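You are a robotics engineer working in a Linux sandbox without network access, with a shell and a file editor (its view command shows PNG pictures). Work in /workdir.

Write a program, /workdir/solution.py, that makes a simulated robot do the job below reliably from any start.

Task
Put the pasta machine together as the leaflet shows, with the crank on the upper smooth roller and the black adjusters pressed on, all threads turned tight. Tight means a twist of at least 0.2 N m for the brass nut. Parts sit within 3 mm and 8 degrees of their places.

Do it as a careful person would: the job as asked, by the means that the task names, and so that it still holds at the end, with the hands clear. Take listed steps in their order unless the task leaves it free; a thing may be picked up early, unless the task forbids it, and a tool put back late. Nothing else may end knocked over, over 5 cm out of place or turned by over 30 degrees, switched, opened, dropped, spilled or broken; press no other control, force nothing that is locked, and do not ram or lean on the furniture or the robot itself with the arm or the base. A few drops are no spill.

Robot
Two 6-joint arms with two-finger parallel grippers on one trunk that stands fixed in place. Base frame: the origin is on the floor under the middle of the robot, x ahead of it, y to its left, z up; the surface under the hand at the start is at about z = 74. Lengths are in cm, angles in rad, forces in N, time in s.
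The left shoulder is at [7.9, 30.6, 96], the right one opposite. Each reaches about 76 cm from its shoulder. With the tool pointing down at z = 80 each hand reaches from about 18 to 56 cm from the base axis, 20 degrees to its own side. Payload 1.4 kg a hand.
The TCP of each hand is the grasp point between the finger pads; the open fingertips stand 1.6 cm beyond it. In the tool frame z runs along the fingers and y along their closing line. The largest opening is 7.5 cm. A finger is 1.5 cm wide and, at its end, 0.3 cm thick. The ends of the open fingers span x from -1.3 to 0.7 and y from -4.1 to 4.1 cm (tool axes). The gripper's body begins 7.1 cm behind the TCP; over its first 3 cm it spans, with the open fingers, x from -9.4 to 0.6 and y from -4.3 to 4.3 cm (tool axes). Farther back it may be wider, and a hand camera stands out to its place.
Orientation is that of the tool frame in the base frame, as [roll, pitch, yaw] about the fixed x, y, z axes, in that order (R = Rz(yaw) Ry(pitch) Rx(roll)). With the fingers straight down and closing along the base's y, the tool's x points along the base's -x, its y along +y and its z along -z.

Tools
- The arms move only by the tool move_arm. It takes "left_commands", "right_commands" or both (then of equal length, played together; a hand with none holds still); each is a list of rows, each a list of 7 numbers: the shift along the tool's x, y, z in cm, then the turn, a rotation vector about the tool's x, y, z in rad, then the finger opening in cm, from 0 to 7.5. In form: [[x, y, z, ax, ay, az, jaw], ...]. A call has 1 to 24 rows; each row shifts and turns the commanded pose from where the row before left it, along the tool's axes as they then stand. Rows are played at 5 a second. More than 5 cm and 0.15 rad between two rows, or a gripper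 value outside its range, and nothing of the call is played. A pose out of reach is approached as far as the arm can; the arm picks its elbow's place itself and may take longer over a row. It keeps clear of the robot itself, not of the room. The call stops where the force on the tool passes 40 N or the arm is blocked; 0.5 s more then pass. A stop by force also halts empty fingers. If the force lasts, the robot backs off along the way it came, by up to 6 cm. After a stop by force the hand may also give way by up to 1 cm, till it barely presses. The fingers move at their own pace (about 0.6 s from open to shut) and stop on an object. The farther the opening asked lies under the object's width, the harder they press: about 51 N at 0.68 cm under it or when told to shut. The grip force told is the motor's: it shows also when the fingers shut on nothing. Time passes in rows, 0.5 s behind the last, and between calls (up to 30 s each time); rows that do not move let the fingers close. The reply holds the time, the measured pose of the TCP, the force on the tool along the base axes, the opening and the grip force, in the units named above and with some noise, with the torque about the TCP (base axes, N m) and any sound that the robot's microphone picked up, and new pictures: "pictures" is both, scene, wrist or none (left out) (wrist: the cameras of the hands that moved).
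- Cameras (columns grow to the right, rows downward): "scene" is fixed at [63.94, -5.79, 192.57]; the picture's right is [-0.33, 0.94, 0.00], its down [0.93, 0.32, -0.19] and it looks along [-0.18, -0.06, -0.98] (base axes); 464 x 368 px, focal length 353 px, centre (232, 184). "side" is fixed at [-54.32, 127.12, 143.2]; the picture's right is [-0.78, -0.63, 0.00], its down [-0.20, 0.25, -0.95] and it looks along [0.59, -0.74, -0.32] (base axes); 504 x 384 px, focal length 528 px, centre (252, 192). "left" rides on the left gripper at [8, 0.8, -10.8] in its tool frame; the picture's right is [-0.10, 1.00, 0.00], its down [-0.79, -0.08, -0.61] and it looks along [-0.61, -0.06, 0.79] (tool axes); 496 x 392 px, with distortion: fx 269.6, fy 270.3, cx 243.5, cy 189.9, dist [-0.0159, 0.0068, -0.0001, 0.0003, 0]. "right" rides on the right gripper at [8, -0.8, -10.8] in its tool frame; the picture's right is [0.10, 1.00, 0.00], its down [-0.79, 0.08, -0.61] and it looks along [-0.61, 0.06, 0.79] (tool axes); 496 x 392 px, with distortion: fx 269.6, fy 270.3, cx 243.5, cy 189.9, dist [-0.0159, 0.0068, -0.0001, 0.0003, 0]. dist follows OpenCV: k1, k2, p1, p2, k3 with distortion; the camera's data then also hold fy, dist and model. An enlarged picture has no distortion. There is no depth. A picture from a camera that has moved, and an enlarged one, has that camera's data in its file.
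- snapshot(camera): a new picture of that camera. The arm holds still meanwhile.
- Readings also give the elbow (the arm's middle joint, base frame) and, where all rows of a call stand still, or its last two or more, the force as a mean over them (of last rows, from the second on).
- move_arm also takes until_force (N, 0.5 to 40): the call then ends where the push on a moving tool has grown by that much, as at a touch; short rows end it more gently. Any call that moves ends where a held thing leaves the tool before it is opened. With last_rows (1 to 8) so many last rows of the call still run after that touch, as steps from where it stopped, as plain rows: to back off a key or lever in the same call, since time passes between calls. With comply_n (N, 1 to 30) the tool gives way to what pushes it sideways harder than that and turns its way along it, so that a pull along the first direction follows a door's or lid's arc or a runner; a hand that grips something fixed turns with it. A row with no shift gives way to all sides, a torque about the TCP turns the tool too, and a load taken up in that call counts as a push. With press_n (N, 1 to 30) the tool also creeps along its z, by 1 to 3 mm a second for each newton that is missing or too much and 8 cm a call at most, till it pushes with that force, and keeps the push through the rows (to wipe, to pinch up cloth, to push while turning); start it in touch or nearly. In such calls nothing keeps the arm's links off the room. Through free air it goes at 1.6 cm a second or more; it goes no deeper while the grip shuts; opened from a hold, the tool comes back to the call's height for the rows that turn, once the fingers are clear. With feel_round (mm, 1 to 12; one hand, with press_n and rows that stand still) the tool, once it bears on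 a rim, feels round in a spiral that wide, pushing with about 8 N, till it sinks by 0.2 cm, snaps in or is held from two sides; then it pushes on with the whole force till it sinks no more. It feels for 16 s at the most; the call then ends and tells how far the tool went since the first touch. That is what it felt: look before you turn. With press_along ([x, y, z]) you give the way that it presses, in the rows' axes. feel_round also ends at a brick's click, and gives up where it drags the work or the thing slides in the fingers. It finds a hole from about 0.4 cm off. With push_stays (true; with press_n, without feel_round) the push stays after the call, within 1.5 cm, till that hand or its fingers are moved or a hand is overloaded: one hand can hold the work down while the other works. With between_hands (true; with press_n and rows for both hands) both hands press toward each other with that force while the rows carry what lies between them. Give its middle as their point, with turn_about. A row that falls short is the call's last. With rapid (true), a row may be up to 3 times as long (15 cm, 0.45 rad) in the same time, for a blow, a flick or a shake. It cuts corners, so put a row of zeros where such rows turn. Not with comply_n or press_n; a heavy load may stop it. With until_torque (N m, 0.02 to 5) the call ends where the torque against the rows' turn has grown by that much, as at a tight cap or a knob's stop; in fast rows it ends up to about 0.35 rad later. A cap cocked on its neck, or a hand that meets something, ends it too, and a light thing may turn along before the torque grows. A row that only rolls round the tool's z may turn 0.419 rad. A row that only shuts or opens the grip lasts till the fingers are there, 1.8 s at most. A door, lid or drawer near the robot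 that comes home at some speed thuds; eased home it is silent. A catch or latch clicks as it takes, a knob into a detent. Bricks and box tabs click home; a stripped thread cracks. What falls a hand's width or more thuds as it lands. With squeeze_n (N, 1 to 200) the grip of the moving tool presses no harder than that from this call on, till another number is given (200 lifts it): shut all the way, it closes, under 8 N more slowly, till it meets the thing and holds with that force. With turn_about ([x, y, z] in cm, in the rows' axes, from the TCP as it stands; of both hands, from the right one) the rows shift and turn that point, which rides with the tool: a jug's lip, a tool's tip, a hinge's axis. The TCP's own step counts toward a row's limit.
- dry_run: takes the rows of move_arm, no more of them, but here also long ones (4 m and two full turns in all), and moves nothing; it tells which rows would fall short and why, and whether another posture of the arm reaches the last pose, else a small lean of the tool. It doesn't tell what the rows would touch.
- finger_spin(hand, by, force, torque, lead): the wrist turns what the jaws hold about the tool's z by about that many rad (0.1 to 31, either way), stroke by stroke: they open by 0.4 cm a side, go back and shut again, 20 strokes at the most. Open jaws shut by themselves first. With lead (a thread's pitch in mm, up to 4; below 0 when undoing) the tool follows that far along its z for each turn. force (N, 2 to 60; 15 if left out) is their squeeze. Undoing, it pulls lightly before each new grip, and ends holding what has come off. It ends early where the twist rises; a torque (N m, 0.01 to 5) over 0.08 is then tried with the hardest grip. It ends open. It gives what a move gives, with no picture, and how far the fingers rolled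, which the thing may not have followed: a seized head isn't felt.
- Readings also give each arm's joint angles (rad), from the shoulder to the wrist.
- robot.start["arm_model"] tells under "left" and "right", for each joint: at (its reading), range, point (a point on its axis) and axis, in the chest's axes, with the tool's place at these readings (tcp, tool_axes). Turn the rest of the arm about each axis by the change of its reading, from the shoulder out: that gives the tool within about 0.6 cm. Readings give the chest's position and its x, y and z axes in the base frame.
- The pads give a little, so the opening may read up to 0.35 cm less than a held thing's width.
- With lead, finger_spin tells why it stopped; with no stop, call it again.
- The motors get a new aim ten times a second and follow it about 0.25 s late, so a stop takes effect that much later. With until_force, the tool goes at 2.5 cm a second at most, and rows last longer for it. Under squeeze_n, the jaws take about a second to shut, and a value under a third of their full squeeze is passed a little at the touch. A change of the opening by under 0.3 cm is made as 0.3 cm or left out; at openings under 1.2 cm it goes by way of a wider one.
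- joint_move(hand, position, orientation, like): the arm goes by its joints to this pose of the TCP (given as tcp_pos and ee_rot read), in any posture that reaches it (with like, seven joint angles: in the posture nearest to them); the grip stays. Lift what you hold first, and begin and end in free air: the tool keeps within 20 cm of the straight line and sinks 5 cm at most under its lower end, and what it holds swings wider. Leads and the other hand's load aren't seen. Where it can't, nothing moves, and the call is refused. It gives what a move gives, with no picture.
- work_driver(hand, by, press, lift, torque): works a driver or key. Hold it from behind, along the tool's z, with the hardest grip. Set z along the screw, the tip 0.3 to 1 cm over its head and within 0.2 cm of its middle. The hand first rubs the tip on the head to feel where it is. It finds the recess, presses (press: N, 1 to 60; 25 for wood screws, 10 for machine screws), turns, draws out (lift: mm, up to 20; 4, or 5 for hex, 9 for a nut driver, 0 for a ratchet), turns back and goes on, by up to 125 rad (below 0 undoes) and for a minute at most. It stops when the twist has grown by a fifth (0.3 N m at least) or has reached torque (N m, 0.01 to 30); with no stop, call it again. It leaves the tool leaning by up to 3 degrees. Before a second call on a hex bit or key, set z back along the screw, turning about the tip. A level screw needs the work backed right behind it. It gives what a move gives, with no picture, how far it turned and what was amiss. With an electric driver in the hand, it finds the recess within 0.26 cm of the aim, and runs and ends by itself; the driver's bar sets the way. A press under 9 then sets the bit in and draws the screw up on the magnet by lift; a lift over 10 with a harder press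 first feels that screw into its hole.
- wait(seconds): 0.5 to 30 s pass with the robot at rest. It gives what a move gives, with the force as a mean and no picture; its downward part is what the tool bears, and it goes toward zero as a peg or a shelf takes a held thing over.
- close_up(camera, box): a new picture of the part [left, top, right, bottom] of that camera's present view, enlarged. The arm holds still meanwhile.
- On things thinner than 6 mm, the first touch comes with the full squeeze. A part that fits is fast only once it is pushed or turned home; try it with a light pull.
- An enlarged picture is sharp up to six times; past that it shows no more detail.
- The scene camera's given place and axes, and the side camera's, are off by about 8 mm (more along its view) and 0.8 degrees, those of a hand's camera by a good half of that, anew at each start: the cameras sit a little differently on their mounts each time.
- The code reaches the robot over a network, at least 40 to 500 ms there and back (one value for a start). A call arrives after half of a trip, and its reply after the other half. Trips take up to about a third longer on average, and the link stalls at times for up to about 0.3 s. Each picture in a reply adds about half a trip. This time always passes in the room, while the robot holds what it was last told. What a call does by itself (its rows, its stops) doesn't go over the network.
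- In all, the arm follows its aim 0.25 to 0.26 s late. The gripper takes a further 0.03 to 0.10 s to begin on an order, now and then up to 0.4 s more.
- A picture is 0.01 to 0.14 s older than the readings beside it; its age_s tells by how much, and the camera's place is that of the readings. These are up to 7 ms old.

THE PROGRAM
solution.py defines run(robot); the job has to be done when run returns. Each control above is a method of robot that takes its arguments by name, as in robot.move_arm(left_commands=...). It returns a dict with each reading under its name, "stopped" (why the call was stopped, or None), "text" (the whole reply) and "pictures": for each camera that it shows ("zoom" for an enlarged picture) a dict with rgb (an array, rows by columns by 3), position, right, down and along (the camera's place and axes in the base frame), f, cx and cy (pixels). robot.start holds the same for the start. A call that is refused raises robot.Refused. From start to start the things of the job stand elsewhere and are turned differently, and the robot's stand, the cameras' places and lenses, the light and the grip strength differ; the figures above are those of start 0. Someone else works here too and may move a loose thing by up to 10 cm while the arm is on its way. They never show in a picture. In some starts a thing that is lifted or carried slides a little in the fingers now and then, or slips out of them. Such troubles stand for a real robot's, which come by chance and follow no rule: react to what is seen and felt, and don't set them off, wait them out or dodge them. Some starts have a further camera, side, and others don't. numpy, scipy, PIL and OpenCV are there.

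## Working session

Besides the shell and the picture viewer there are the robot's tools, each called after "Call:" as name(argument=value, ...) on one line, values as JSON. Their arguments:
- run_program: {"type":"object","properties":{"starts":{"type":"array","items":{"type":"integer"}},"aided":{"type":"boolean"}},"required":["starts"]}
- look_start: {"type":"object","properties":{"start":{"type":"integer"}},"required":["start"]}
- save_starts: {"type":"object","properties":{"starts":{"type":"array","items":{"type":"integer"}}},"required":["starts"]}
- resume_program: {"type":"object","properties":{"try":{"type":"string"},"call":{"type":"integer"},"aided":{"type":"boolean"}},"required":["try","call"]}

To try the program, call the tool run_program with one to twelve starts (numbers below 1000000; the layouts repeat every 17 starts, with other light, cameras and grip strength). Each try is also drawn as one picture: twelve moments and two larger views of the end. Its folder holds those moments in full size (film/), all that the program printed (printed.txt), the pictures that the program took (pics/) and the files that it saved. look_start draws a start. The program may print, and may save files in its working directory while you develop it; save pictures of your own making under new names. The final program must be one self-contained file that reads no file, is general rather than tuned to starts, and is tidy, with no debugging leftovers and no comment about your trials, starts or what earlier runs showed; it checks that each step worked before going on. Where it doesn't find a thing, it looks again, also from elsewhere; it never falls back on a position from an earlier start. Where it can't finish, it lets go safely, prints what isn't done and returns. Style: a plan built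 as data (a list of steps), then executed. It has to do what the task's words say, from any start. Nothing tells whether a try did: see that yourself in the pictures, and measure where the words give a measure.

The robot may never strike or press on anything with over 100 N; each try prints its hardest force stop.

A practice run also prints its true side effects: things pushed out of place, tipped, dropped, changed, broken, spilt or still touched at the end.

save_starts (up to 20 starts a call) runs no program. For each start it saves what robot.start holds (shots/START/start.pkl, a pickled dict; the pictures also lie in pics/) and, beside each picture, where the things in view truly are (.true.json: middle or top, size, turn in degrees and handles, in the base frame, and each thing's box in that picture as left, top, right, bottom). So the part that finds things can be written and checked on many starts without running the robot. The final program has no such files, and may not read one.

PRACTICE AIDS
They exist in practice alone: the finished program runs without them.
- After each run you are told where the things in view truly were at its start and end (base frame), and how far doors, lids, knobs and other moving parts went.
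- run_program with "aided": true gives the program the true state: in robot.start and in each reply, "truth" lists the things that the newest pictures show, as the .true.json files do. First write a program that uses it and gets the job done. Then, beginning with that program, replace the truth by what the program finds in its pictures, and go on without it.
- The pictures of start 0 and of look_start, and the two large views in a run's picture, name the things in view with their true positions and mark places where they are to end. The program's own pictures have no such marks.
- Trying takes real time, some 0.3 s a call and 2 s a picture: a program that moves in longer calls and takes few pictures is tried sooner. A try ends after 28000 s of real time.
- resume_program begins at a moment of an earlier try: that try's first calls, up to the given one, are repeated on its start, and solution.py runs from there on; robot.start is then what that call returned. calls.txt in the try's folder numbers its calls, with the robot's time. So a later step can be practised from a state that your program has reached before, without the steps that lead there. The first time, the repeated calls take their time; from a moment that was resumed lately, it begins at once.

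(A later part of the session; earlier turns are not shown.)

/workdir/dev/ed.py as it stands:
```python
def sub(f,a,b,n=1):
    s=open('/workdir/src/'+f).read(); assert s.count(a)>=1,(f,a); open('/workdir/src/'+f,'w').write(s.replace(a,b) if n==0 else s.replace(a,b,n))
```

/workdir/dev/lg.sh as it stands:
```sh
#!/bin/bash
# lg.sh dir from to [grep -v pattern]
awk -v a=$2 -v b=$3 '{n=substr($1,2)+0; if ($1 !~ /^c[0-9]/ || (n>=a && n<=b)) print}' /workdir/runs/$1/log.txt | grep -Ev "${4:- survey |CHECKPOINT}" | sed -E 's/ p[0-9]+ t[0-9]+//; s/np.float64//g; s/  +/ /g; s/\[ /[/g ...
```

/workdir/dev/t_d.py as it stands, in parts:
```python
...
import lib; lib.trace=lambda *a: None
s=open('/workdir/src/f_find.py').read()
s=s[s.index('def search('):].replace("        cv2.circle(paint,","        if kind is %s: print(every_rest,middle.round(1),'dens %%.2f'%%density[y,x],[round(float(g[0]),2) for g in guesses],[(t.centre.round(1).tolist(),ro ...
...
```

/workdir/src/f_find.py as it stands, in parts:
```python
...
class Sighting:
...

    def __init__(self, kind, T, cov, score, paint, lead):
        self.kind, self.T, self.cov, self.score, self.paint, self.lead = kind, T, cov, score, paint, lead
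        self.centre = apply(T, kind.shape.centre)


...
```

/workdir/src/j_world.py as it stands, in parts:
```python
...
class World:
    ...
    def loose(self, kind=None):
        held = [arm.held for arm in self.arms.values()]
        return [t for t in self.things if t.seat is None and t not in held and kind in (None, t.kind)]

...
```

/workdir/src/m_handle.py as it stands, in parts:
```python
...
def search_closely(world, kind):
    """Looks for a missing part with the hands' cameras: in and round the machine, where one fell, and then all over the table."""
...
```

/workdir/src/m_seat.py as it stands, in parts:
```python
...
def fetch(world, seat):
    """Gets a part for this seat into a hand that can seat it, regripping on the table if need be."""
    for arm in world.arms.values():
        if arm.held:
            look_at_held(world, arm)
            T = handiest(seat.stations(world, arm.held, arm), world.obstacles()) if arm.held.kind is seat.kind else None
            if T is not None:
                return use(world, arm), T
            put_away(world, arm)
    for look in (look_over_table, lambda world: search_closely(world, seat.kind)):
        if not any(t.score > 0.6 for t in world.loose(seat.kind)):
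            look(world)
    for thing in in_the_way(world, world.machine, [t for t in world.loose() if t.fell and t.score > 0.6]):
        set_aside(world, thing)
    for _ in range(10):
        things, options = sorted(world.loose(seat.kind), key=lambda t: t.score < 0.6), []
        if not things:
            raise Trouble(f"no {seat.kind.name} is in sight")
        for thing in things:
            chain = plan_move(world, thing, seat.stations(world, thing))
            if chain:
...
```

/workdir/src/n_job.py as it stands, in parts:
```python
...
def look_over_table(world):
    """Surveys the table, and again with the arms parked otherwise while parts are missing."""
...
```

```bash
cd /workdir/dev; python3 - <<'E'
from ed import sub
sub('f_find.py','score, paint, lead):','score, paint=1.0, lead=0.0):')
sub('m_seat.py','''    for look in (look_over_table, lambda world: search_closely(world, seat.kind)):
        if not any(t.score > 0.6 for t in world.loose(seat.kind)):
            look(world)
''','''    is_found = lambda least: any(t.score > least for t in world.loose(seat.kind))
    if not is_found(0.6):
        look_over_table(world)
    if not is_found(0.6 if seat.kind in world.fallen or any(kind is seat.kind for kind, _ in world.refuted) else 0.0):
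        search_closely(world, seat.kind)
''')
E
python3 t_sv.py 047_start83 047_start87 047_start86 047_start80 047_start84 047_start85 2>&1 | cut -c1-260; cd ..; bash dev/lg.sh 047_start85 195 262
```

```text
sight None support 0.85 seen 884 strain 3.0 [1.96  3.123 0.741] [-1.27   0.705  0.081]
survey gear guard [([63.9, -0.3, 79.4], 140, np.float64(0.84))]
survey side frame [([54.3, -23.4, 79.8], 90, np.float64(0.82)), ([54.4, -30.4, 79.7], 91, np.float64(0.78))]
survey ribbed roller [([52.8, 34.0, 76.2], -99, np.float64(0.78)), ([39.7, 36.3, 76.0], -102, np.float64(0.7))]
survey smooth roller [([46.4, 35.1, 76.0], -99, np.float64(0.88)), ([69.4, 27.9, 76.0], 7, np.float64(0.65))]
survey top bar [([28.4, -19.9, 75.7], -177, np.float64(0.89)), ([38.2, -31.3, 75.8], 95, np.float64(0.86))]
survey crank [([33.2, -6.5, 75.0], -93, np.float64(0.75))]
survey slide block [([65.9, 10.9, 74.9], -3, np.float64(0.79)), ([49.6, 18.4, 74.9], 22, np.float64(0.78)), ([63.0, 15.8, 74.9], 155, np.float64(0.76)), ([60.1, 10.5, 74.9], 9, np.float64(0.71))]
survey brass nut [([38.2, 17.9, 74.9], 0, np.float64(0.87)), ([52.1, -14.2, 74.9], 0, np.float64(0.84))]
survey adjuster [([34.8, -38.8, 75.1], -120, np.float64(0.8)), ([40.5, -39.4, 75.1], 11, np.float64(0.75))]
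survey roller rack [([49.5, 35.1, 75.5], 81, np.float64(0.74))]
survey frame rack [([54.4, -27.4, 74.8], 91, np.float64(0.6))]
survey bar rack [([36.7, -26.7, 74.6], 85, np.float64(0.92))]
83 |gua 83 |fra 82 77 |rol 77 70 |rol 88 65 |bar 89 86 |cra 74 |blo 78 77 75 71 |nut 86 83 |adj 79 75 |rac 74 |rac 60 |rac 91 6s
sight None support 0.89 seen 892 strain 0.4 [0.521 0.109 0.736] [-0.006  0.374  0.047]
survey gear guard [([58.4, 27.5, 79.4], -8, np.float64(0.89))]
survey side frame [([57.0, -30.0, 79.7], 66, np.float64(0.86)), ([59.8, -23.5, 79.7], 66, np.float64(0.82))]
survey ribbed roller [([42.2, 31.8, 76.1], -90, np.float64(0.68)), ([29.1, 31.5, 76.3], -90, np.float64(0.67))]
survey smooth roller [([35.5, 31.7, 76.1], -89, np.float64(0.95)), ([48.7, 32.0, 76.0], -89, np.float64(0.8))]
survey top bar [([39.7, -37.7, 75.8], -18, np.float64(0.89)), ([30.8, -15.1, 75.8], -114, np.float64(0.72))]
survey crank [([30.5, -2.7, 75.0], -89, np.float64(0.7))]
survey slide block [([42.4, -12.4, 74.9], 159, np.float64(0.79)), ([33.7, 7.7, 74.9], 167, np.float64(0.78)), ([28.2, 16.7, 74.9], 135, np.float64(0.74)), ([34.4, 13.8, 74.9], 158, np.float64(0.69))]
survey brass nut [([46.6, -16.5, 74.9], 0, np.float64(0.95)), ([59.0, 4.7, 74.9], 0, np.float64(0.91))]
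survey adjuster [([29.2, -41.3, 75.1], -138, np.float64(0.7)), ([49.5, -42.9, 75.1], -162, np.float64(0.61))]
survey roller rack [([38.1, 32.2, 75.5], 91, np.float64(0.69))]
survey frame rack [([58.6, -27.1, 74.8], 156, np.float64(0.78))]
survey bar rack [([34.8, -25.3, 74.6], 91, np.float64(0.83))]
87 |gua 89 |fra 85 81 |rol 68 67 |rol 94 79 |bar 89 72 |cra 69 |blo 79 77 74 69 |nut 94 91 |adj 69 60 |rac 68 |rac 78 |rac 82 5s
sight None support 0.81 seen 881 strain 0.1 [-0.397  0.371  0.278] [-0.184 -0.152 -0.018]
survey gear guard [([66.0, 34.5, 79.4], -101, np.float64(0.7))]
survey side frame [([55.0, -13.0, 79.7], 90, np.float64(0.86)), ([55.0, -20.0, 79.7], 90, np.float64(0.86))]
survey ribbed roller [([46.6, 46.0, 76.1], -103, np.float64(0.83)), ([33.8, 48.8, 76.2], -102, np.float64(0.8))]
survey smooth roller [([40.2, 47.4, 76.1], -103, np.float64(0.96)), ([59.4, 50.9, 75.8], 36, np.float64(0.82))]
survey top bar [([65.8, -5.5, 75.8], -80, np.float64(0.86)), ([34.6, -12.0, 75.7], -110, np.float64(0.82))]
survey crank [([42.1, 4.8, 75.0], -78, np.float64(0.76))]
survey slide block [([31.1, 15.4, 74.9], 74, np.float64(0.82)), ([45.1, 13.1, 74.9], 122, np.float64(0.75)), ([41.0, 21.9, 74.9], 92, np.float64(0.74)), ([45.9, -5.4, 74.9], 95, np.float64(0.74))]
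survey brass nut [([61.9, -27.5, 74.9], 0, np.float64(0.86)), ([35.1, -25.8, 74.9], 0, np.float64(0.84))]
survey adjuster [([51.9, -36.2, 75.1], 88, np.float64(0.85)), ([33.2, -2.2, 75.1], -15, np.float64(0.81))]
survey roller rack [([43.5, 47.2, 75.5], 77, np.float64(0.68))]
survey frame rack [([54.7, -16.2, 74.8], 0, np.float64(0.63))]
survey bar rack [([37.1, -14.8, 74.6], 76, np.float64(0.87))]
86 |gua 70 |fra 85 85 |rol 82 79 |rol 95 81 |bar 86 82 |cra 76 |blo 82 75 74 73 |nut 85 84 |adj 84 80 |rac 68 |rac 62 |rac 87 7s
sight None support 0.87 seen 883 strain 0.6 [-1.269 -0.403  0.783] [-0.142 -0.487  0.168]
survey gear guard [([73.0, 34.1, 79.4], -71, np.float64(0.74))]
survey side frame [([58.5, -21.8, 79.8], 99, np.float64(0.88)), ([57.5, -14.8, 79.8], 99, np.float64(0.82))]
survey ribbed roller [([52.5, 43.0, 76.1], -85, np.float64(0.79)), ([39.3, 42.2, 76.0], -83, np.float64(0.62))]
survey smooth roller [([46.1, 42.6, 76.1], -86, np.float64(0.97)), ([59.1, 43.7, 76.0], -85, np.float64(0.82))]
survey top bar [([39.1, -16.0, 75.9], -61, np.float64(0.9)), ([61.5, -17.2, 75.8], 98, np.float64(0.84))]
survey crank [([39.8, 8.0, 75.0], -122, np.float64(0.74))]
survey slide block [([38.8, -1.0, 74.9], 172, np.float64(0.75)), ([55.0, 23.4, 74.9], 2, np.float64(0.73)), ([34.2, 45.5, 74.9], 155, np.float64(0.61)), ([34.0, 40.5, 74.9], 120, np.float64(0.59))]
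survey brass nut [([43.9, -4.5, 74.9], 0, np.float64(0.88)), ([46.6, 21.4, 74.9], 0, np.float64(0.82))]
survey adjuster [([49.4, -32.4, 75.1], 136, np.float64(0.79)), ([39.7, -23.4, 75.1], -96, np.float64(0.61))]
survey roller rack [([49.5, 43.4, 75.5], 94, np.float64(0.64))]
survey frame rack [([58.3, -18.5, 74.8], 9, np.float64(0.68))]
survey bar rack [([42.5, -13.5, 74.6], 86, np.float64(0.86))]
80 |gua 74 |fra 87 81 |rol 79 61 |rol 96 81 |bar 89 84 |cra 74 |blo 75 73 60 59 |nut 87 81 |adj 78 60 |rac 63 |rac 68 |rac 85 8s
sight None support 0.82 seen 877 strain 0.9 [-0.874 -0.443 -1.434] [ 0.301 -0.079 -0.962]
survey gear guard [([70.3, 8.4, 79.4], -12, np.float64(0.8))]
survey side frame [([67.4, -16.8, 79.8], 91, np.float64(0.89)), ([67.6, -23.8, 79.8], 91, np.float64(0.85))]
survey ribbed roller [([62.2, 45.6, 76.1], 95, np.float64(1.04)), ([37.4, 36.9, 76.1], -90, np.float64(0.88))]
survey smooth roller [([57.0, 36.6, 76.0], -90, np.float64(1.04)), ([43.9, 36.7, 76.1], -90, np.float64(1.04))]
survey top bar [([57.0, -33.7, 75.6], 39, np.float64(0.95)), ([34.6, -21.8, 75.7], -6, np.float64(0.73))]
survey crank [([38.7, 7.2, 75.0], -88, np.float64(0.8))]
survey slide block [([51.8, 24.4, 75.0], 92, np.float64(0.76)), ([39.9, 21.6, 75.0], 19, np.float64(0.72)), ([35.5, 17.4, 75.0], 92, np.float64(0.72)), ([39.4, -2.4, 75.0], 98, np.float64(0.68))]
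survey brass nut [([60.0, -10.5, 75.0], 0, np.float64(0.88)), ([70.2, -3.3, 75.0], 0, np.float64(0.82))]
survey adjuster [([43.9, -39.8, 75.2], 33, np.float64(0.85)), ([46.6, -33.9, 75.2], 0, np.float64(0.79))]
survey roller rack [([47.2, 36.9, 75.5], 90, np.float64(0.82))]
survey frame rack [([67.2, -20.5, 74.8], 1, np.float64(0.53))]
survey bar rack [([42.2, -21.7, 74.6], 65, np.float64(0.92))]
84 |gua 79 |fra 88 84 |rol 103 87 |rol 104 103 |bar 94 73 |cra 79 |blo 75 72 71 67 |nut 88 81 |adj 84 79 |rac 81 |rac 52 |rac 92 8s
sight None support 0.86 seen 858 strain 3.0 [ 0.771 -2.981  1.898] [ 1.082  0.148 -0.243]
survey gear guard [([62.6, -2.0, 79.3], 9, np.float64(0.85))]
survey side frame [([57.3, -45.8, 79.7], 95, np.float64(0.91)), ([56.8, -38.8, 79.7], 95, np.float64(0.91))]
survey ribbed roller [([42.4, 25.7, 75.9], -106, np.float64(0.84)), ([54.7, 22.3, 75.9], -107, np.float64(0.73))]
survey smooth roller [([48.7, 24.0, 75.9], -105, np.float64(0.88)), ([68.3, 19.1, 75.8], 163, np.float64(0.75))]
survey top bar [([61.1, -28.2, 75.6], -84, np.float64(0.95)), ([40.1, -55.3, 75.7], -85, np.float64(0.83))]
survey crank [([35.9, -20.5, 74.9], -92, np.float64(0.79))]
survey slide block [([66.2, -15.4, 74.9], 92, np.float64(0.89)), ([35.5, -0.1, 74.9], 27, np.float64(0.79)), ([31.1, -10.9, 74.9], 31, np.float64(0.75)), ([39.4, 8.8, 74.9], 140, np.float64(0.72))]
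survey brass nut [([33.8, -45.8, 74.9], 0, np.float64(0.8)), ([36.2, -28.4, 74.9], 0, np.float64(0.8))]
survey adjuster [([48.8, -30.8, 75.1], 179, np.float64(0.79)), ([51.8, -52.6, 75.1], -39, np.float64(0.73))]
survey roller rack [([52.1, 23.6, 75.4], 75, np.float64(0.72))]
survey frame rack [([56.7, -42.6, 74.7], 5, np.float64(0.82))]
survey bar rack [([38.3, -36.5, 74.5], 89, np.float64(0.93))]
85 |gua 85 |fra 91 91 |rol 84 73 |rol 87 75 |bar 95 83 |cra 79 |blo 88 78 74 72 |nut 79 79 |adj 78 72 |rac 72 |rac 81 |rac 92 5s
c205 sight None support .81 seen 1006 strain 3.2 [-.18 -.35 .07] [.1 -.04 -.03]
c219 sight None support .81 seen 1005 strain .9 [-.14 -.13 .05] [.03 -.04 -.02]
c233 sight None support .81 seen 1006 strain .5 [-.09 -.07 .04] [.02 -.03 -.01]
c233 STEP fit the side frame at the guard end
c247 sight None support .81 seen 1006 strain .3 [-.08 -.05 .03] [.01 -.02 -.01]
c261 sight None support .81 seen 1007 strain .2 [-.05 -.03 .02] [.01 -.02 -0.]
 File "solution.py", line 3347, in carry_out
 step.take(world)
 ~~~~~~~~~^^^^^^^
 File "solution.py", line 3263, in take
 self.action(world, *([self.seat] if self.seat else []))
 ~~~~~~~~~~~^^^^^^^^^^^^^^^^^^^^^^^^^^^^^^^^^^^^^^^^^^^^
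 File "solution.py", line 2895, in install
 arm, T = fetch(world, seat)
 ~~~~~^^^^^^^^^^^^^
 File "solution.py", line 2602, in fetch
 look(world)
 ~~~~^^^^^^^
 File "solution.py", line 2600, in <lambda>
 for look in (look_over_table, lambda world: search_closely(world, seat.kind)):
 ~~~~~~~~~~~~~~^^^^^^^^^^^^^^^^^^
 File "solution.py", line 2427, in search_closely
 if world.scan(arm, kind, points.mean(0)):
 ~~~~~~~~~~^^^^^^^^^^^^^^^^^^^^^^^^^^^
 File "solution.py", line 1849, in scan
 found = [t for t in self.look_for(view, kind, 1, others + hand, allowed, others) if t.score > .62][:1]
 ~~~~~~~~~~~~~^^^^^^^^^^^^^^^^^^^^^^^^^^^^^^^^^^^^^^^^^^^^^^^
 File "solution.py", line 1827, in look_for
 more = search(view, kind, relief, others, count + 1, allowed, self.on_table, every_rest)
 File "solution.py", line 1116, in search
 paint[grown(taken_up(view, [(s, T) for s, T in others if s.paints[0] != WOOD]))] = 0
 ~~~~~~~~^^^
IndexError: index 0 is out of bounds for axis 0 with size 0

 File "solution.py", line 3347, in carry_out
 step.take(world)
 ~~~~~~~~~^^^^^^^
 File "solution.py", line 3263, in take
 self.action(world, *([self.seat] if self.seat else []))
 ~~~~~~~~~~~^^^^^^^^^^^^^^^^^^^^^^^^^^^^^^^^^^^^^^^^^^^^
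 File "solution.py", line 2895, in install
 arm, T = fetch(world, seat)
 ~~~~~^^^^^^^^^^^^^
 File "solution.py", line 2602, in fetch
 look(world)
 ~~~~^^^^^^^
 File "solution.py", line 2600, in <lambda>
 for look in (look_over_table, lambda world: search_closely(world, seat.kind)):
 ~~~~~~~~~~~~~~^^^^^^^^^^^^^^^^^^
 File "solution.py", line 2427, in search_closely
 if world.scan(arm, kind, points.mean(0)):
 ~~~~~~~~~~^^^^^^^^^^^^^^^^^^^^^^^^^^^
 File "solution.py", line 1849, in scan
 found = [t for t in self.look_for(view, kind, 1, others + hand, allowed, others) if t.score > .62][:1]
 ~~~~~~~~~~~~~^^^^^^^^^^^^^^^^^^^^^^^^^^^^^^^^^^^^^^^^^^^^^^^
 File "solution.py", line 1827, in look_for
 more = search(view, kind, relief, others, count + 1, allowed, self.on_table, every_rest)
 File "solution.py", line 1116, in search
 paint[grown(taken_up(view, [(s, T) for s, T in others if s.paints[0] != WOOD]))] = 0
 ~~~~~~~~^^^
IndexError: index 0 is out of bounds for axis 0 with size 0

 File "solution.py", line 3347, in carry_out
 step.take(world)
 ~~~~~~~~~^^^^^^^
 File "solution.py", line 3263, in take
 self.action(world, *([self.seat] if self.seat else []))
 ~~~~~~~~~~~^^^^^^^^^^^^^^^^^^^^^^^^^^^^^^^^^^^^^^^^^^^^
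 File "solution.py", line 2895, in install
 arm, T = fetch(world, seat)
 ~~~~~^^^^^^^^^^^^^
 File "solution.py", line 2602, in fetch
 look(world)
 ~~~~^^^^^^^
 File "solution.py", line 2600, in <lambda>
 for look in (look_over_table, lambda world: search_closely(world, seat.kind)):
 ~~~~~~~~~~~~~~^^^^^^^^^^^^^^^^^^
 File "solution.py", line 2427, in search_closely
 if world.scan(arm, kind, points.mean(0)):
 ~~~~~~~~~~^^^^^^^^^^^^^^^^^^^^^^^^^^^
 File "solution.py", line 1849, in scan
 found = [t for t in self.look_for(view, kind, 1, others + hand, allowed, others) if t.score > .62][:1]
 ~~~~~~~~~~~~~^^^^^^^^^^^^^^^^^^^^^^^^^^^^^^^^^^^^^^^^^^^^^^^
 File "solution.py", line 1827, in look_for
 more = search(view, kind, relief, others, count + 1, allowed, self.on_table, every_rest)
 File "solution.py", line 1116, in search
 paint[grown(taken_up(view, [(s, T) for s, T in others if s.paints[0] != WOOD]))] = 0
 ~~~~~~~~^^^
IndexError: index 0 is out of bounds for axis 0 with size 0

 File "solution.py", line 3347, in carry_out
 step.take(world)
 ~~~~~~~~~^^^^^^^
 File "solution.py", line 3263, in take
 self.action(world, *([self.seat] if self.seat else []))
 ~~~~~~~~~~~^^^^^^^^^^^^^^^^^^^^^^^^^^^^^^^^^^^^^^^^^^^^
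 File "solution.py", line 2895, in install
 arm, T = fetch(world, seat)
 ~~~~~^^^^^^^^^^^^^
 File "solution.py", line 2602, in fetch
 look(world)
 ~~~~^^^^^^^
 File "solution.py", line 2600, in <lambda>
 for look in (look_over_table, lambda world: search_closely(world, seat.kind)):
 ~~~~~~~~~~~~~~^^^^^^^^^^^^^^^^^^
 File "solution.py", line 2427, in search_closely
 if world.scan(arm, kind, points.mean(0)):
 ~~~~~~~~~~^^^^^^^^^^^^^^^^^^^^^^^^^^^
 File "solution.py", line 1849, in scan
 found = [t for t in self.look_for(view, kind, 1, others + hand, allowed, others) if t.score > .62][:1]
 ~~~~~~~~~~~~~^^^^^^^^^^^^^^^^^^^^^^^^^^^^^^^^^^^^^^^^^^^^^^^
 File "solution.py", line 1827, in look_for
 more = search(view, kind, relief, others, count + 1, allowed, self.on_table, every_rest)
 File "solution.py", line 1116, in search
 paint[grown(taken_up(view, [(s, T) for s, T in others if s.paints[0] != WOOD]))] = 0
 ~~~~~~~~^^^
IndexError: index 0 is out of bounds for axis 0 with size 0

 File "solution.py", line 3347, in carry_out
 step.take(world)
 ~~~~~~~~~^^^^^^^
 File "solution.py", line 3263, in take
 self.action(world, *([self.seat] if self.seat else []))
 ~~~~~~~~~~~^^^^^^^^^^^^^^^^^^^^^^^^^^^^^^^^^^^^^^^^^^^^
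 File "solution.py", line 2895, in install
 arm, T = fetch(world, seat)
 ~~~~~^^^^^^^^^^^^^
 File "solution.py", line 2602, in fetch
 look(world)
 ~~~~^^^^^^^
 File "solution.py", line 2600, in <lambda>
 for look in (look_over_table, lambda world: search_closely(world, seat.kind)):
 ~~~~~~~~~~~~~~^^^^^^^^^^^^^^^^^^
 File "solution.py", line 2427, in search_closely
 if world.scan(arm, kind, points.mean(0)):
 ~~~~~~~~~~^^^^^^^^^^^^^^^^^^^^^^^^^^^
 File "solution.py", line 1849, in scan
 found = [t for t in self.look_for(view, kind, 1, others + hand, allowed, others) if t.score > .62][:1]
 ~~~~~~~~~~~~~^^^^^^^^^^^^^^^^^^^^^^^^^^^^^^^^^^^^^^^^^^^^^^^
 File "solution.py", line 1827, in look_for
 more = search(view, kind, relief, others, count + 1, allowed, self.on_table, every_rest)
 File "solution.py", line 1116, in search
 paint[grown(taken_up(view, [(s, T) for s, T in others if s.paints[0] != WOOD]))] = 0
 ~~~~~~~~^^^
IndexError: index 0 is out of bounds for axis 0 with size 0

 File "solution.py", line 3347, in carry_out
 step.take(world)
 ~~~~~~~~~^^^^^^^
 File "solution.py", line 3263, in take
 self.action(world, *([self.seat] if self.seat else []))
 ~~~~~~~~~~~^^^^^^^^^^^^^^^^^^^^^^^^^^^^^^^^^^^^^^^^^^^^
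 File "solution.py", line 2895, in install
 arm, T = fetch(world, seat)
 ~~~~~^^^^^^^^^^^^^
 File "solution.py", line 2602, in fetch
 look(world)
 ~~~~^^^^^^^
 File "solution.py", line 2600, in <lambda>
 for look in (look_over_table, lambda world: search_closely(world, seat.kind)):
 ~~~~~~~~~~~~~~^^^^^^^^^^^^^^^^^^
 File "solution.py", line 2427, in search_closely
 if world.scan(arm, kind, points.mean(0)):
 ~~~~~~~~~~^^^^^^^^^^^^^^^^^^^^^^^^^^^
 File "solution.py", line 1849, in scan
 found = [t for t in self.look_for(view, kind, 1, others + hand, allowed, others) if t.score > .62][:1]
 ~~~~~~~~~~~~~^^^^^^^^^^^^^^^^^^^^^^^^^^^^^^^^^^^^^^^^^^^^^^^
 File "solution.py", line 1827, in look_for
 more = search(view, kind, relief, others, count + 1, allowed, self.on_table, every_rest)
 File "solution.py", line 1116, in search
 paint[grown(taken_up(view, [(s, T) for s, T in others if s.paints[0] != WOOD]))] = 0
 ~~~~~~~~^^^
IndexError: index 0 is out of bounds for axis 0 with size 0

 File "solution.py", line 3347, in carry_out
 step.take(world)
 ~~~~~~~~~^^^^^^^
 File "solution.py", line 3263, in take
 self.action(world, *([self.seat] if self.seat else []))
 ~~~~~~~~~~~^^^^^^^^^^^^^^^^^^^^^^^^^^^^^^^^^^^^^^^^^^^^
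 File "solution.py", line 2895, in install
 arm, T = fetch(world, seat)
 ~~~~~^^^^^^^^^^^^^
 File "solution.py", line 2602, in fetch
 look(world)
 ~~~~^^^^^^^
 File "solution.py", line 2600, in <lambda>
 for look in (look_over_table, lambda world: search_closely(world, seat.kind)):
 ~~~~~~~~~~~~~~^^^^^^^^^^^^^^^^^^
 File "solution.py", line 2427, in search_closely
 if world.scan(arm, kind, points.mean(0)):
 ~~~~~~~~~~^^^^^^^^^^^^^^^^^^^^^^^^^^^
 File "solution.py", line 1849, in scan
 found = [t for t in self.look_for(view, kind, 1, others + hand, allowed, others) if t.score > .62][:1]
 ~~~~~~~~~~~~~^^^^^^^^^^^^^^^^^^^^^^^^^^^^^^^^^^^^^^^^^^^^^^^
 File "solution.py", line 1827, in look_for
 more = search(view, kind, relief, others, count + 1, allowed, self.on_table, every_rest)
 File "solution.py", line 1116, in search
 paint[grown(taken_up(view, [(s, T) for s, T in others if s.paints[0] != WOOD]))] = 0
 ~~~~~~~~^^^
IndexError: index 0 is out of bounds for axis 0 with size 0
```

```bash
cd /workdir; sed -i 's/if (\$1 !~ \/^c\[0-9\]\/ || (n>=a && n<=b)) print/if ($1 ~ \/^c[0-9]\/ \&\& n>=a \&\& n<=b) print/' dev/lg.sh; cat dev/lg.sh | tail -1 | cut -c1-120; grep -nE "STEP|LOST" runs/047_start85/log.txt | head -9 | cut -c1-120; awk '/STEP fit the side frame at the guard/{f=1} f{print; if(/TROUBLE/) exit}' runs/047_start85/log.txt | sed -E 's/ p[0-9]+ t[0-9]+//; s/np.float64//g; s/  +/ /g' | cut -c1-170
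```

```text
awk -v a=$2 -v b=$3 '{n=substr($1,2)+0; if ($1 ~ /^c[0-9]/ && n>=a && n<=b) print}' /workdir/runs/$1/log.txt | grep -Ev 
1:c0 p0 t0 STEP find the parts
29:c29 p23 t19 STEP learn the errors of the arms
46:c60 p35 t103 STEP bring the base within reach
85:c139 p59 t249 STEP gather the far parts
87:c139 p59 t249 STEP fit the side frame at the crank end
110:c165 p64 t301 STEP fit the side frame at the guard end
118:c175 p66 t323 LOST side frame [42.12  5.64 96.2 ]
167:c233 p109 t374 STEP fit the side frame at the guard end
282:c331 p186 t508 STEP fit the side frame at the guard end
c165 STEP fit the side frame at the guard end
c168 rivals [((0.78), (0.76), 0.0, 0)]
c168 thing side frame score 0.86 [ 0.24 -0.23 -0.21] turn 0.6 [ 55.34 -38.53 79.58]
c168 pick right side frame off 0.38 0.6 room 2.95 margin 1.23
c173 held side frame support 0.85 seen 90 [-0.03 0.02 -0. ] [0.6 0.5 0.66] width 1.38
c174 TEXT ['heard: thud', 'stopped in row 20 (right hand): the held thing left the tool; the commanded pose is now the measured one'] 'thud'
c174 stopped right stopped in row 20 (right hand): the held thing left the tool; the commanded pose is now the measured one
c175 TEXT ['heard: thud'] 'thud'
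c175 LOST side frame [42.12 5.64 96.2 ]
c179 measure side frame support 0.25 seen 38 [-0. 0. 0.01] [-0.01 -0.25 0.14]
c182 sight right support 0.73 seen 666 strain 7.2 [ 0.12 -0.1 -0.06] [-0.18 -0.06 -0.11]
c182 sight right support 0.77 seen 669 strain 1.5 [ 0.04 -0.15 -0.12] [-0.11 -0.26 -0.13]
c183 measure side frame support 0.28 seen 405 [0. 0. 0.08] [-0.11 -0.48 -0.08]
c185 sight right support 0.77 seen 990 strain 2.6 [-0.03 -0.02 -0.07] [-0.12 0.04 0.2 ]
c186 measure side frame support 0.47 seen 213 [ 0.02 -0. -0.07] [0.05 1.5 0.42]
c188 sight right support 0.80 seen 742 strain 7.2 [ 0. -0.07 -0.06] [-0.24 0.14 -0.17]
c189 measure side frame support 0.41 seen 232 [-0. 0.01 0.01] [-0.61 -0.04 0.05]
c189 TROUBLE the side frame at the guard end is not in its place 
```

```bash
cd /workdir; cat src/k_motion.py | sed -n 1,150p; sed -n 172,177p runs/047_start85/calls.txt | cut -c1-300
```

```text
# ---------------------------------------------------------------- moving about without touching anything

def clearance(world, arm, tools, opening, solids, carried=None):
    """For each tool pose the least distance from arm, hand and carried points to table, things and the other arm."""
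    tools = np.reshape(tools, (-1, 4, 4))
    centres, radii = arm.balls(tools, opening)
    own = np.inf
    if carried is not None:
        points = carried @ tools[:, :3, :3].transpose(0, 2, 1) + tools[:, None, :3, 3]
        own = np.linalg.norm(points[:, :, None] - centres[:, None, radii == LINK_RADIUS][:, :, :5], axis=3).min((1, 2)) - LINK_RADIUS - 1
        centres, radii = np.concatenate([centres, points], 1), np.concatenate([radii, np.full(len(carried), 0.3)])
    right, left = world.sides
    room = np.minimum.reduce([centres[..., 2] - world.level, centres[..., 1] - right, left - centres[..., 1]]) - radii
    small = radii < 2
    for chosen, within in ((small, 4.5), (~small, 8.0)):
        points = centres[:, chosen].reshape(-1, 3)
        distance = solids.distance(points, within).reshape(len(tools), -1) - radii[chosen]
        room[:, chosen] = np.minimum(room[:, chosen], distance)
    return np.minimum(room.min(1), own)


def arm_room(arm, tools):
    other = arm.partner
    mine, radii = arm.balls(tools, arm.width)
    theirs, sizes = other.balls(other.tool, other.width)
    a, b = radii > 1.1, sizes > 1.1
    apart = np.linalg.norm(mine[:, a, None] - theirs[0, b], axis=3) - radii[a, None] - sizes[b]
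    return apart.min((1, 2))


def joint_path(arm, corners, pace=1.0):
    """Joint angles row by row along straight pieces, gentle at both ends."""
    dense = np.vstack([np.linspace(a, b, 12, endpoint=False) for a, b in zip(corners, corners[1:])] + [corners[-1]])
    poses = [arm.kin.forward(q) for q in dense]
    rows = np.cumsum([0] + [max(d / 3.6, a / 0.125, 1e-9) for d, a in map(gap, poses, poses[1:])]) / pace
    ease = np.array([0.25, 0.85])
    marks = np.concatenate([ease, np.linspace(0.85, rows[-1] - 0.85, math.ceil(rows[-1] - 1.7) + 1)[1:-1], rows[-1] - ease[::-1], rows[-1:]]) \
        if rows[-1] > 2.2 else rows[-1] * np.array([0.15, 0.5, 0.85, 1])
    return np.stack([np.interp(marks, rows, column) for column in dense.T], 1)


def route(world, arm, goal, opening, inland=None):
    """Corners in joint space of a way to the goal that keeps clear of everything, or None.

    With inland, a held part stays that far inside the table's edge, or as far as it is at the ends of the way."""
    start, end = arm.q, arm.kin.solve(goal)[0][0]
    solids = world.obstacles()
    carried = apply(arm.grasp, arm.held.shape.outline) if arm.held else None
    room = lambda tools: np.minimum(clearance(world, arm, tools, opening, solids, carried), arm_room(arm, tools) - 2)
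    ends = np.array([arm.tool, goal])
    slack = room(ends) - 0.25
    depth = lambda tools: world.inland((tools @ arm.grasp @ pose(arm.held.shape.centre))[:, :3, 3]).min()
    inland = inland and min(inland, depth(ends) - 1.5)

    def drawn_off(q, back, height):
        T = arm.kin.forward(q) @ shift(z=-back)
        straight, margin, _ = arm.kin.solve(np.array([moved(T, (0, 0, height)), T]))
        if margin[0] > 0.03 or margin[1] < 0:
            return np.clip(straight[0], *arm.kin.limits.T)
        return straight[1] - np.eye(6)[1] * height / max(30.0, np.linalg.norm(T[:2, 3] - arm.kin.root[:2]))

    def is_clear(a, b):
        count = 2 + int(np.abs(b - a) @ (50, 50, 40, 25, 20, 10) / 2.0)
        tools = np.array([arm.kin.forward(q) for q in np.linspace(a, b, min(count, 45))])
        away = np.linalg.norm(tools[:, None, :3, 3] - ends[:, :3, 3], axis=2)
        return (inland is None or depth(tools) > inland) and (room(tools) >= np.minimum(2.0, (slack + 0.08 * away).min(1))).all()

    def ways_out(q):
        """Lists of corners that lead from an end of the way into open air, each with its length."""
        ways = []
        for back in (0, 3, 7):
            way = [q, drawn_off(q, back, 0)][:1 + bool(back)]
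            if len(way) == 1 or is_clear(*way):
                ways.append((1.5 * back, way))
                for height in (4, 8, 13, 19, 26):
                    way = way + [drawn_off(q, back, height)]
                    if not is_clear(*way[-2:]):
                        break
                    ways.append((1.5 * back + height, way))
        return ways

    if is_clear(start, end):
        return [start, end]
    pairs = sorted(itertools.product(ways_out(start), ways_out(end)), key=lambda pair: pair[0][0] + pair[1][0])
    for (_, out), (_, back) in pairs[1:25] + pairs[25::5]:
        if is_clear(out[-1], back[-1]):
            return out + back[::-1]
    middle = arm.kin.solve(tool_pose(arm.kin.root + ((36, 0, 6) if inland else (26, 0, 8)), 0, 0.3))[0][0]
    halves = []
    for q in (start, end):
        via = np.concatenate([q[:1], middle[1:]])
        halves.append(next((way + [via] for _, way in sorted(ways_out(q), key=lambda item: item[0]) if is_clear(way[-1], via)), None))
    return halves[0] + halves[1][::-1] if all(halves) and is_clear(halves[0][-1], halves[1][-1]) else None


def travel(world, arm, goal, opening=None, rest=1):
    """Takes the hand to a pose through free air; the other arm makes way if it has to."""
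    opening = arm.jaw if opening is None else opening
    wide = arm.width if arm.held else max(opening, arm.width)
    steady(world, arm)
    find_way = lambda: arm.held and route(world, arm, goal, wide, 9.0) or route(world, arm, goal, wide)
    corners = find_way() if arm_room(arm, goal)[0] > 4 or is_parked(arm.partner) else None
    if corners is None and not is_parked(arm.partner):
        park(world, arm.partner)
        corners = find_way()
    if corners is None:
        world.letdowns.append((arm, goal))
    arm.jaw = float(min(opening, WIDEST))
    go_along(world, arm, corners, rest)


class NoWay(Trouble):
    """No route keeps clear of everything."""


def go_along(world, arm, corners, rest=1):
    if corners is None:
        raise NoWay(f"the {arm.hand} arm finds no free way")
    arrived = arm.follow(joint_path(arm, corners), rest=rest)
    check_hold(world, arm)
    if not arrived:
        raise Trouble(f"the {arm.hand} arm was stopped on its way")
    steady(world, arm)


def steady(world, arm):
    """Gives an arm whose commanded pose is in doubt a known one, if it has room for that."""
    carried = apply(arm.grasp, arm.held.shape.outline) if arm.held else None
    if (arm.adrift or arm.calls > 16) and clearance(world, arm, arm.tool, arm.width, world.obstacles(), carried)[0] > 1.2:
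        arm.anchor()
        check_hold(world, arm)


def parking_poses(arm):
    """Poses with the hand drawn in high beside its shoulder."""
    outward = -arm.kin.side
    places = ((0.2, 18), (0.7, 18), (-0.5, 18), (-1.0, 16), (-1.45, 15))
    return [tool_pose(arm.kin.root + (radius * math.cos(a), outward * radius * math.sin(a), 4), outward * a, 0.1) for a, radius in places]


def is_parked(arm):
    return gap(arm.tool, parking_poses(arm)[0])[0] < 3


def park(world, arm):
    if not is_parked(arm):
        steady(world, arm)
        go_along(world, arm, route(world, arm, parking_poses(arm)[0], arm.width))


172 314.9 s move_arm
173 315.1 s close_up
174 321.3 s move_arm
175 322.9 s wait
176 324.0 s move_arm
177 325.2 s move_arm
```

```bash
cd /workdir; sed -n 60,226p src/i_arm.py
```

```text
    def q(self):
        return self.read + self.calibration.error(self.hand, self.torque)

    @property
    def tool(self):
        return self.kin.forward(self.q)

    @property
    def mount(self):
        return self.calibration.mount(self.hand, self.stated_mount)

    @property
    def camera(self):
        return self.tool @ self.mount

    @property
    def grasp(self):
        """The held thing's pose in the tool frame."""
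        return self.mount @ self.hold

    def solids(self):
        """Shapes and poses of the arm, its hand and what that holds."""
        held = [(self.held.shape, self.tool @ self.grasp)] if self.held else []
        joints = [self.kin.root, *self.kin.solve(self.tool)[2][0]]
        return [(hand_shape(self.width), self.tool), (WRIST, self.tool), *map(limb, joints, joints[1:]), *held]

    def lowest(self, tools, openings):
        """The height of the hand's lowest point at each of these tool poses."""
        balls = hand_balls(0, self.stated_mount[1, 3])
        heights = tools[:, 2, :3] @ balls[:, :3].T - balls[:, 3]
        fingers = heights[:, :2 * len(FINGER)].min(1) - np.abs(tools[:, 2, 1]) * openings / 2
        return tools[:, 2, 3] + np.minimum(fingers, heights[:, 2 * len(FINGER):].min(1))

    def balls(self, tools, opening):
        """Centres (n, balls, 3) and radii of the balls that fill hand and arm at these tool poses."""
        tools, own = np.reshape(tools, (-1, 4, 4)), hand_balls(opening, self.stated_mount[1, 3])
        elbow, wrist, centre = np.moveaxis(self.kin.solve(tools)[2], 1, 0)
        links = [a + s * (b - a) for a, b in ((self.kin.root + 0 * elbow, elbow), (elbow, wrist)) for s in np.linspace(0.2, 1, 5)]
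        links = np.stack(links + [(wrist + centre) / 2], 1)
        hand = own[:, :3] @ tools[:, :3, :3].transpose(0, 2, 1) + tools[:, None, :3, 3]
        return np.concatenate([hand, links], 1), np.concatenate([own[:, 3], np.full(links.shape[1], LINK_RADIUS)])

    def torque_for(self, q, force, point=None):
        """Joint torques with which the hand pushes with this force (N) at a point of the tool frame."""
        at = apply(self.kin.forward(q), (0, 0, 0) if point is None else point)
        return self.kin.jacobian(q, at)[:3].T @ force / 100

    def aims(self, path, force=(0, 0, 0), point=None):
        """Commanded joint angles that make the true ones follow a path, and the way each joint is last driven."""
        stuck, way, aims = self.q, np.zeros(6), []
        for q in path:
            driven = np.abs(q - stuck) > 0.0008
            way = np.where(driven, np.sign(q - stuck), way)
            stuck = np.where(driven, q, stuck)
            own = self.kin.holding_torque(q)
            extra = self.torque_for(q, EZ * self.load) + self.torque_for(q, np.array(force, float), point)
            lead = self.friction.lead(way, own + extra) + extra / STIFFNESS
            aims.append(stuck - self.calibration.error(self.hand, own + STIFFNESS * lead) + lead)
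        return aims, way

    def rows(self, aims):
        """Rows that lead the commanded pose through these joint angles."""
        rows = []
        for q in aims:
            start, goal = self.command, self.kin.forward(np.clip(q, self.kin.least, self.kin.limits[:, 1]))
            distance, angle = gap(start, goal)
            count = math.ceil(max(distance / 4.9, angle / 0.147, 1e-6))
            for k in range(count):
                after = between(start, goal, (k + 1) / count)
                step = inv(self.command) @ after
                rows.append([*step[:3, 3].tolist(), *rotvec(step).tolist(), self.jaw])
                self.command = after
        return rows

    def still(self, count):
        return [[0, 0, 0, 0, 0, 0, self.jaw]] * count

    def halted(self, reply):
        """After a stop the commands of both arms start afresh at about the read poses."""
        for arm in (self, self.partner):
            arm.command, arm.adrift = read_pose(reply, arm.hand), True
            arm.note(reply)

    def play(self, rows, **options):
        for first in range(0, len(rows), 24):
            reply = self.robot.move_arm(**{self.hand + "_commands": rows[first:first + 24]}, **options)
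            self.heard, self.calls = self.heard + str(reply.get("heard", "")), self.calls + 1
            if reply["stopped"]:
                trace("stopped", self.hand, reply["stopped"])
                self.halted(reply)
                if "left the tool" in reply["stopped"]:
                    self.note(self.robot.wait(seconds=1.0))
                return False
            self.adrift |= "out of reach" in reply["text"]
        self.note(reply)
        return True

    def anchor(self):
        """Sets the commanded pose, which creeps off its reckoning over many calls, to a known one; needs free air."""
        here = self.kin.forward(self.read)
        for T in (self.command, here)[int(gap(self.command, here)[0] > 3):]:
            try:
                reply = self.robot.joint_move(hand=self.hand, position=T[:3, 3].tolist(),
                                              orientation=Rotation.from_matrix(T[:3, :3]).as_euler("xyz").tolist())
            except self.robot.Refused:
                continue
            self.command, self.adrift, self.calls = T, False, 0
            return self.note(reply)

    def follow(self, path, free=True, rest=1, force=(0, 0, 0), point=None):
        """Moves along true joint angles; in free air the outcome teaches the friction model."""
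        aims, way = self.aims(path, force, point)
        before = self.q
        done = self.play(self.rows(aims) + self.still(rest))
        if done and free and not self.adrift:
            extra = self.torque_for(self.read, EZ * self.load)
            own = self.kin.holding_torque(self.read) + extra
            lead = self.aim - self.read - extra / STIFFNESS
            record("friction", self.hand, self.read, way, own, lead, self.friction.lead(way, own), self.q - before, path[-1] - self.q, len(path), rest)
            self.friction.learn(self.read, way, own, lead)
        return done

    def line(self, goal, step, start=None):
        start = self.tool if start is None else start
        distance, angle = gap(start, goal)
        count = math.ceil(max(distance, 25 * angle, 0.01) / step)
        shares = np.arange(1, count + 1) / count
        if count > 1:
            shares = np.concatenate([[0.25 / count], shares[:-1], [1 - 0.3 / count, 1]])
        return list(self.kin.solve(np.array([between(start, goal, s) for s in shares]))[0])

    def glide(self, goal, step=1.5, **options):
        return self.follow(self.line(goal, step), **options)

    def miss(self, goal, point=(0, 0, 0)):
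        """From a point of the tool frame to where it would be at the goal."""
        return apply(goal, point) - apply(self.tool, point)

    def reach(self, goal, tolerance, point=(0, 0, 0), tries=3, step=1.0):
        """Glides to a pose through free air, and again while a point of the tool misses its place by too much."""
        for _ in range(tries):
            if not self.glide(goal, step):
                raise Trouble(f"the {self.hand} hand met something")
            record("reach", self.hand, self.miss(goal, point))
            if np.linalg.norm(self.miss(goal, point)) < tolerance:
                break

    def relax(self):
        """Brings the command back to where the arm is, so that it presses on nothing."""
        self.play(self.rows([(self.aim + self.read) / 2, self.read]))

    def grip(self, opening, **options):
        self.jaw = float(np.clip(opening, 0, WIDEST))
        return self.play(self.still(2), **options)


def play_together(rows):
    """Plays rows for both arms at once."""
    length = max(map(len, rows.values())) + 2
    rows = {arm: own + arm.still(length - len(own)) for arm, own in rows.items()}
    leader = next(iter(rows))
    for first in range(0, length, 24):
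        reply = leader.robot.move_arm(**{arm.hand + "_commands": own[first:first + 24] for arm, own in rows.items()})
        if reply["stopped"]:
            return leader.halted(reply)
    for arm in rows:
        arm.note(reply)
```

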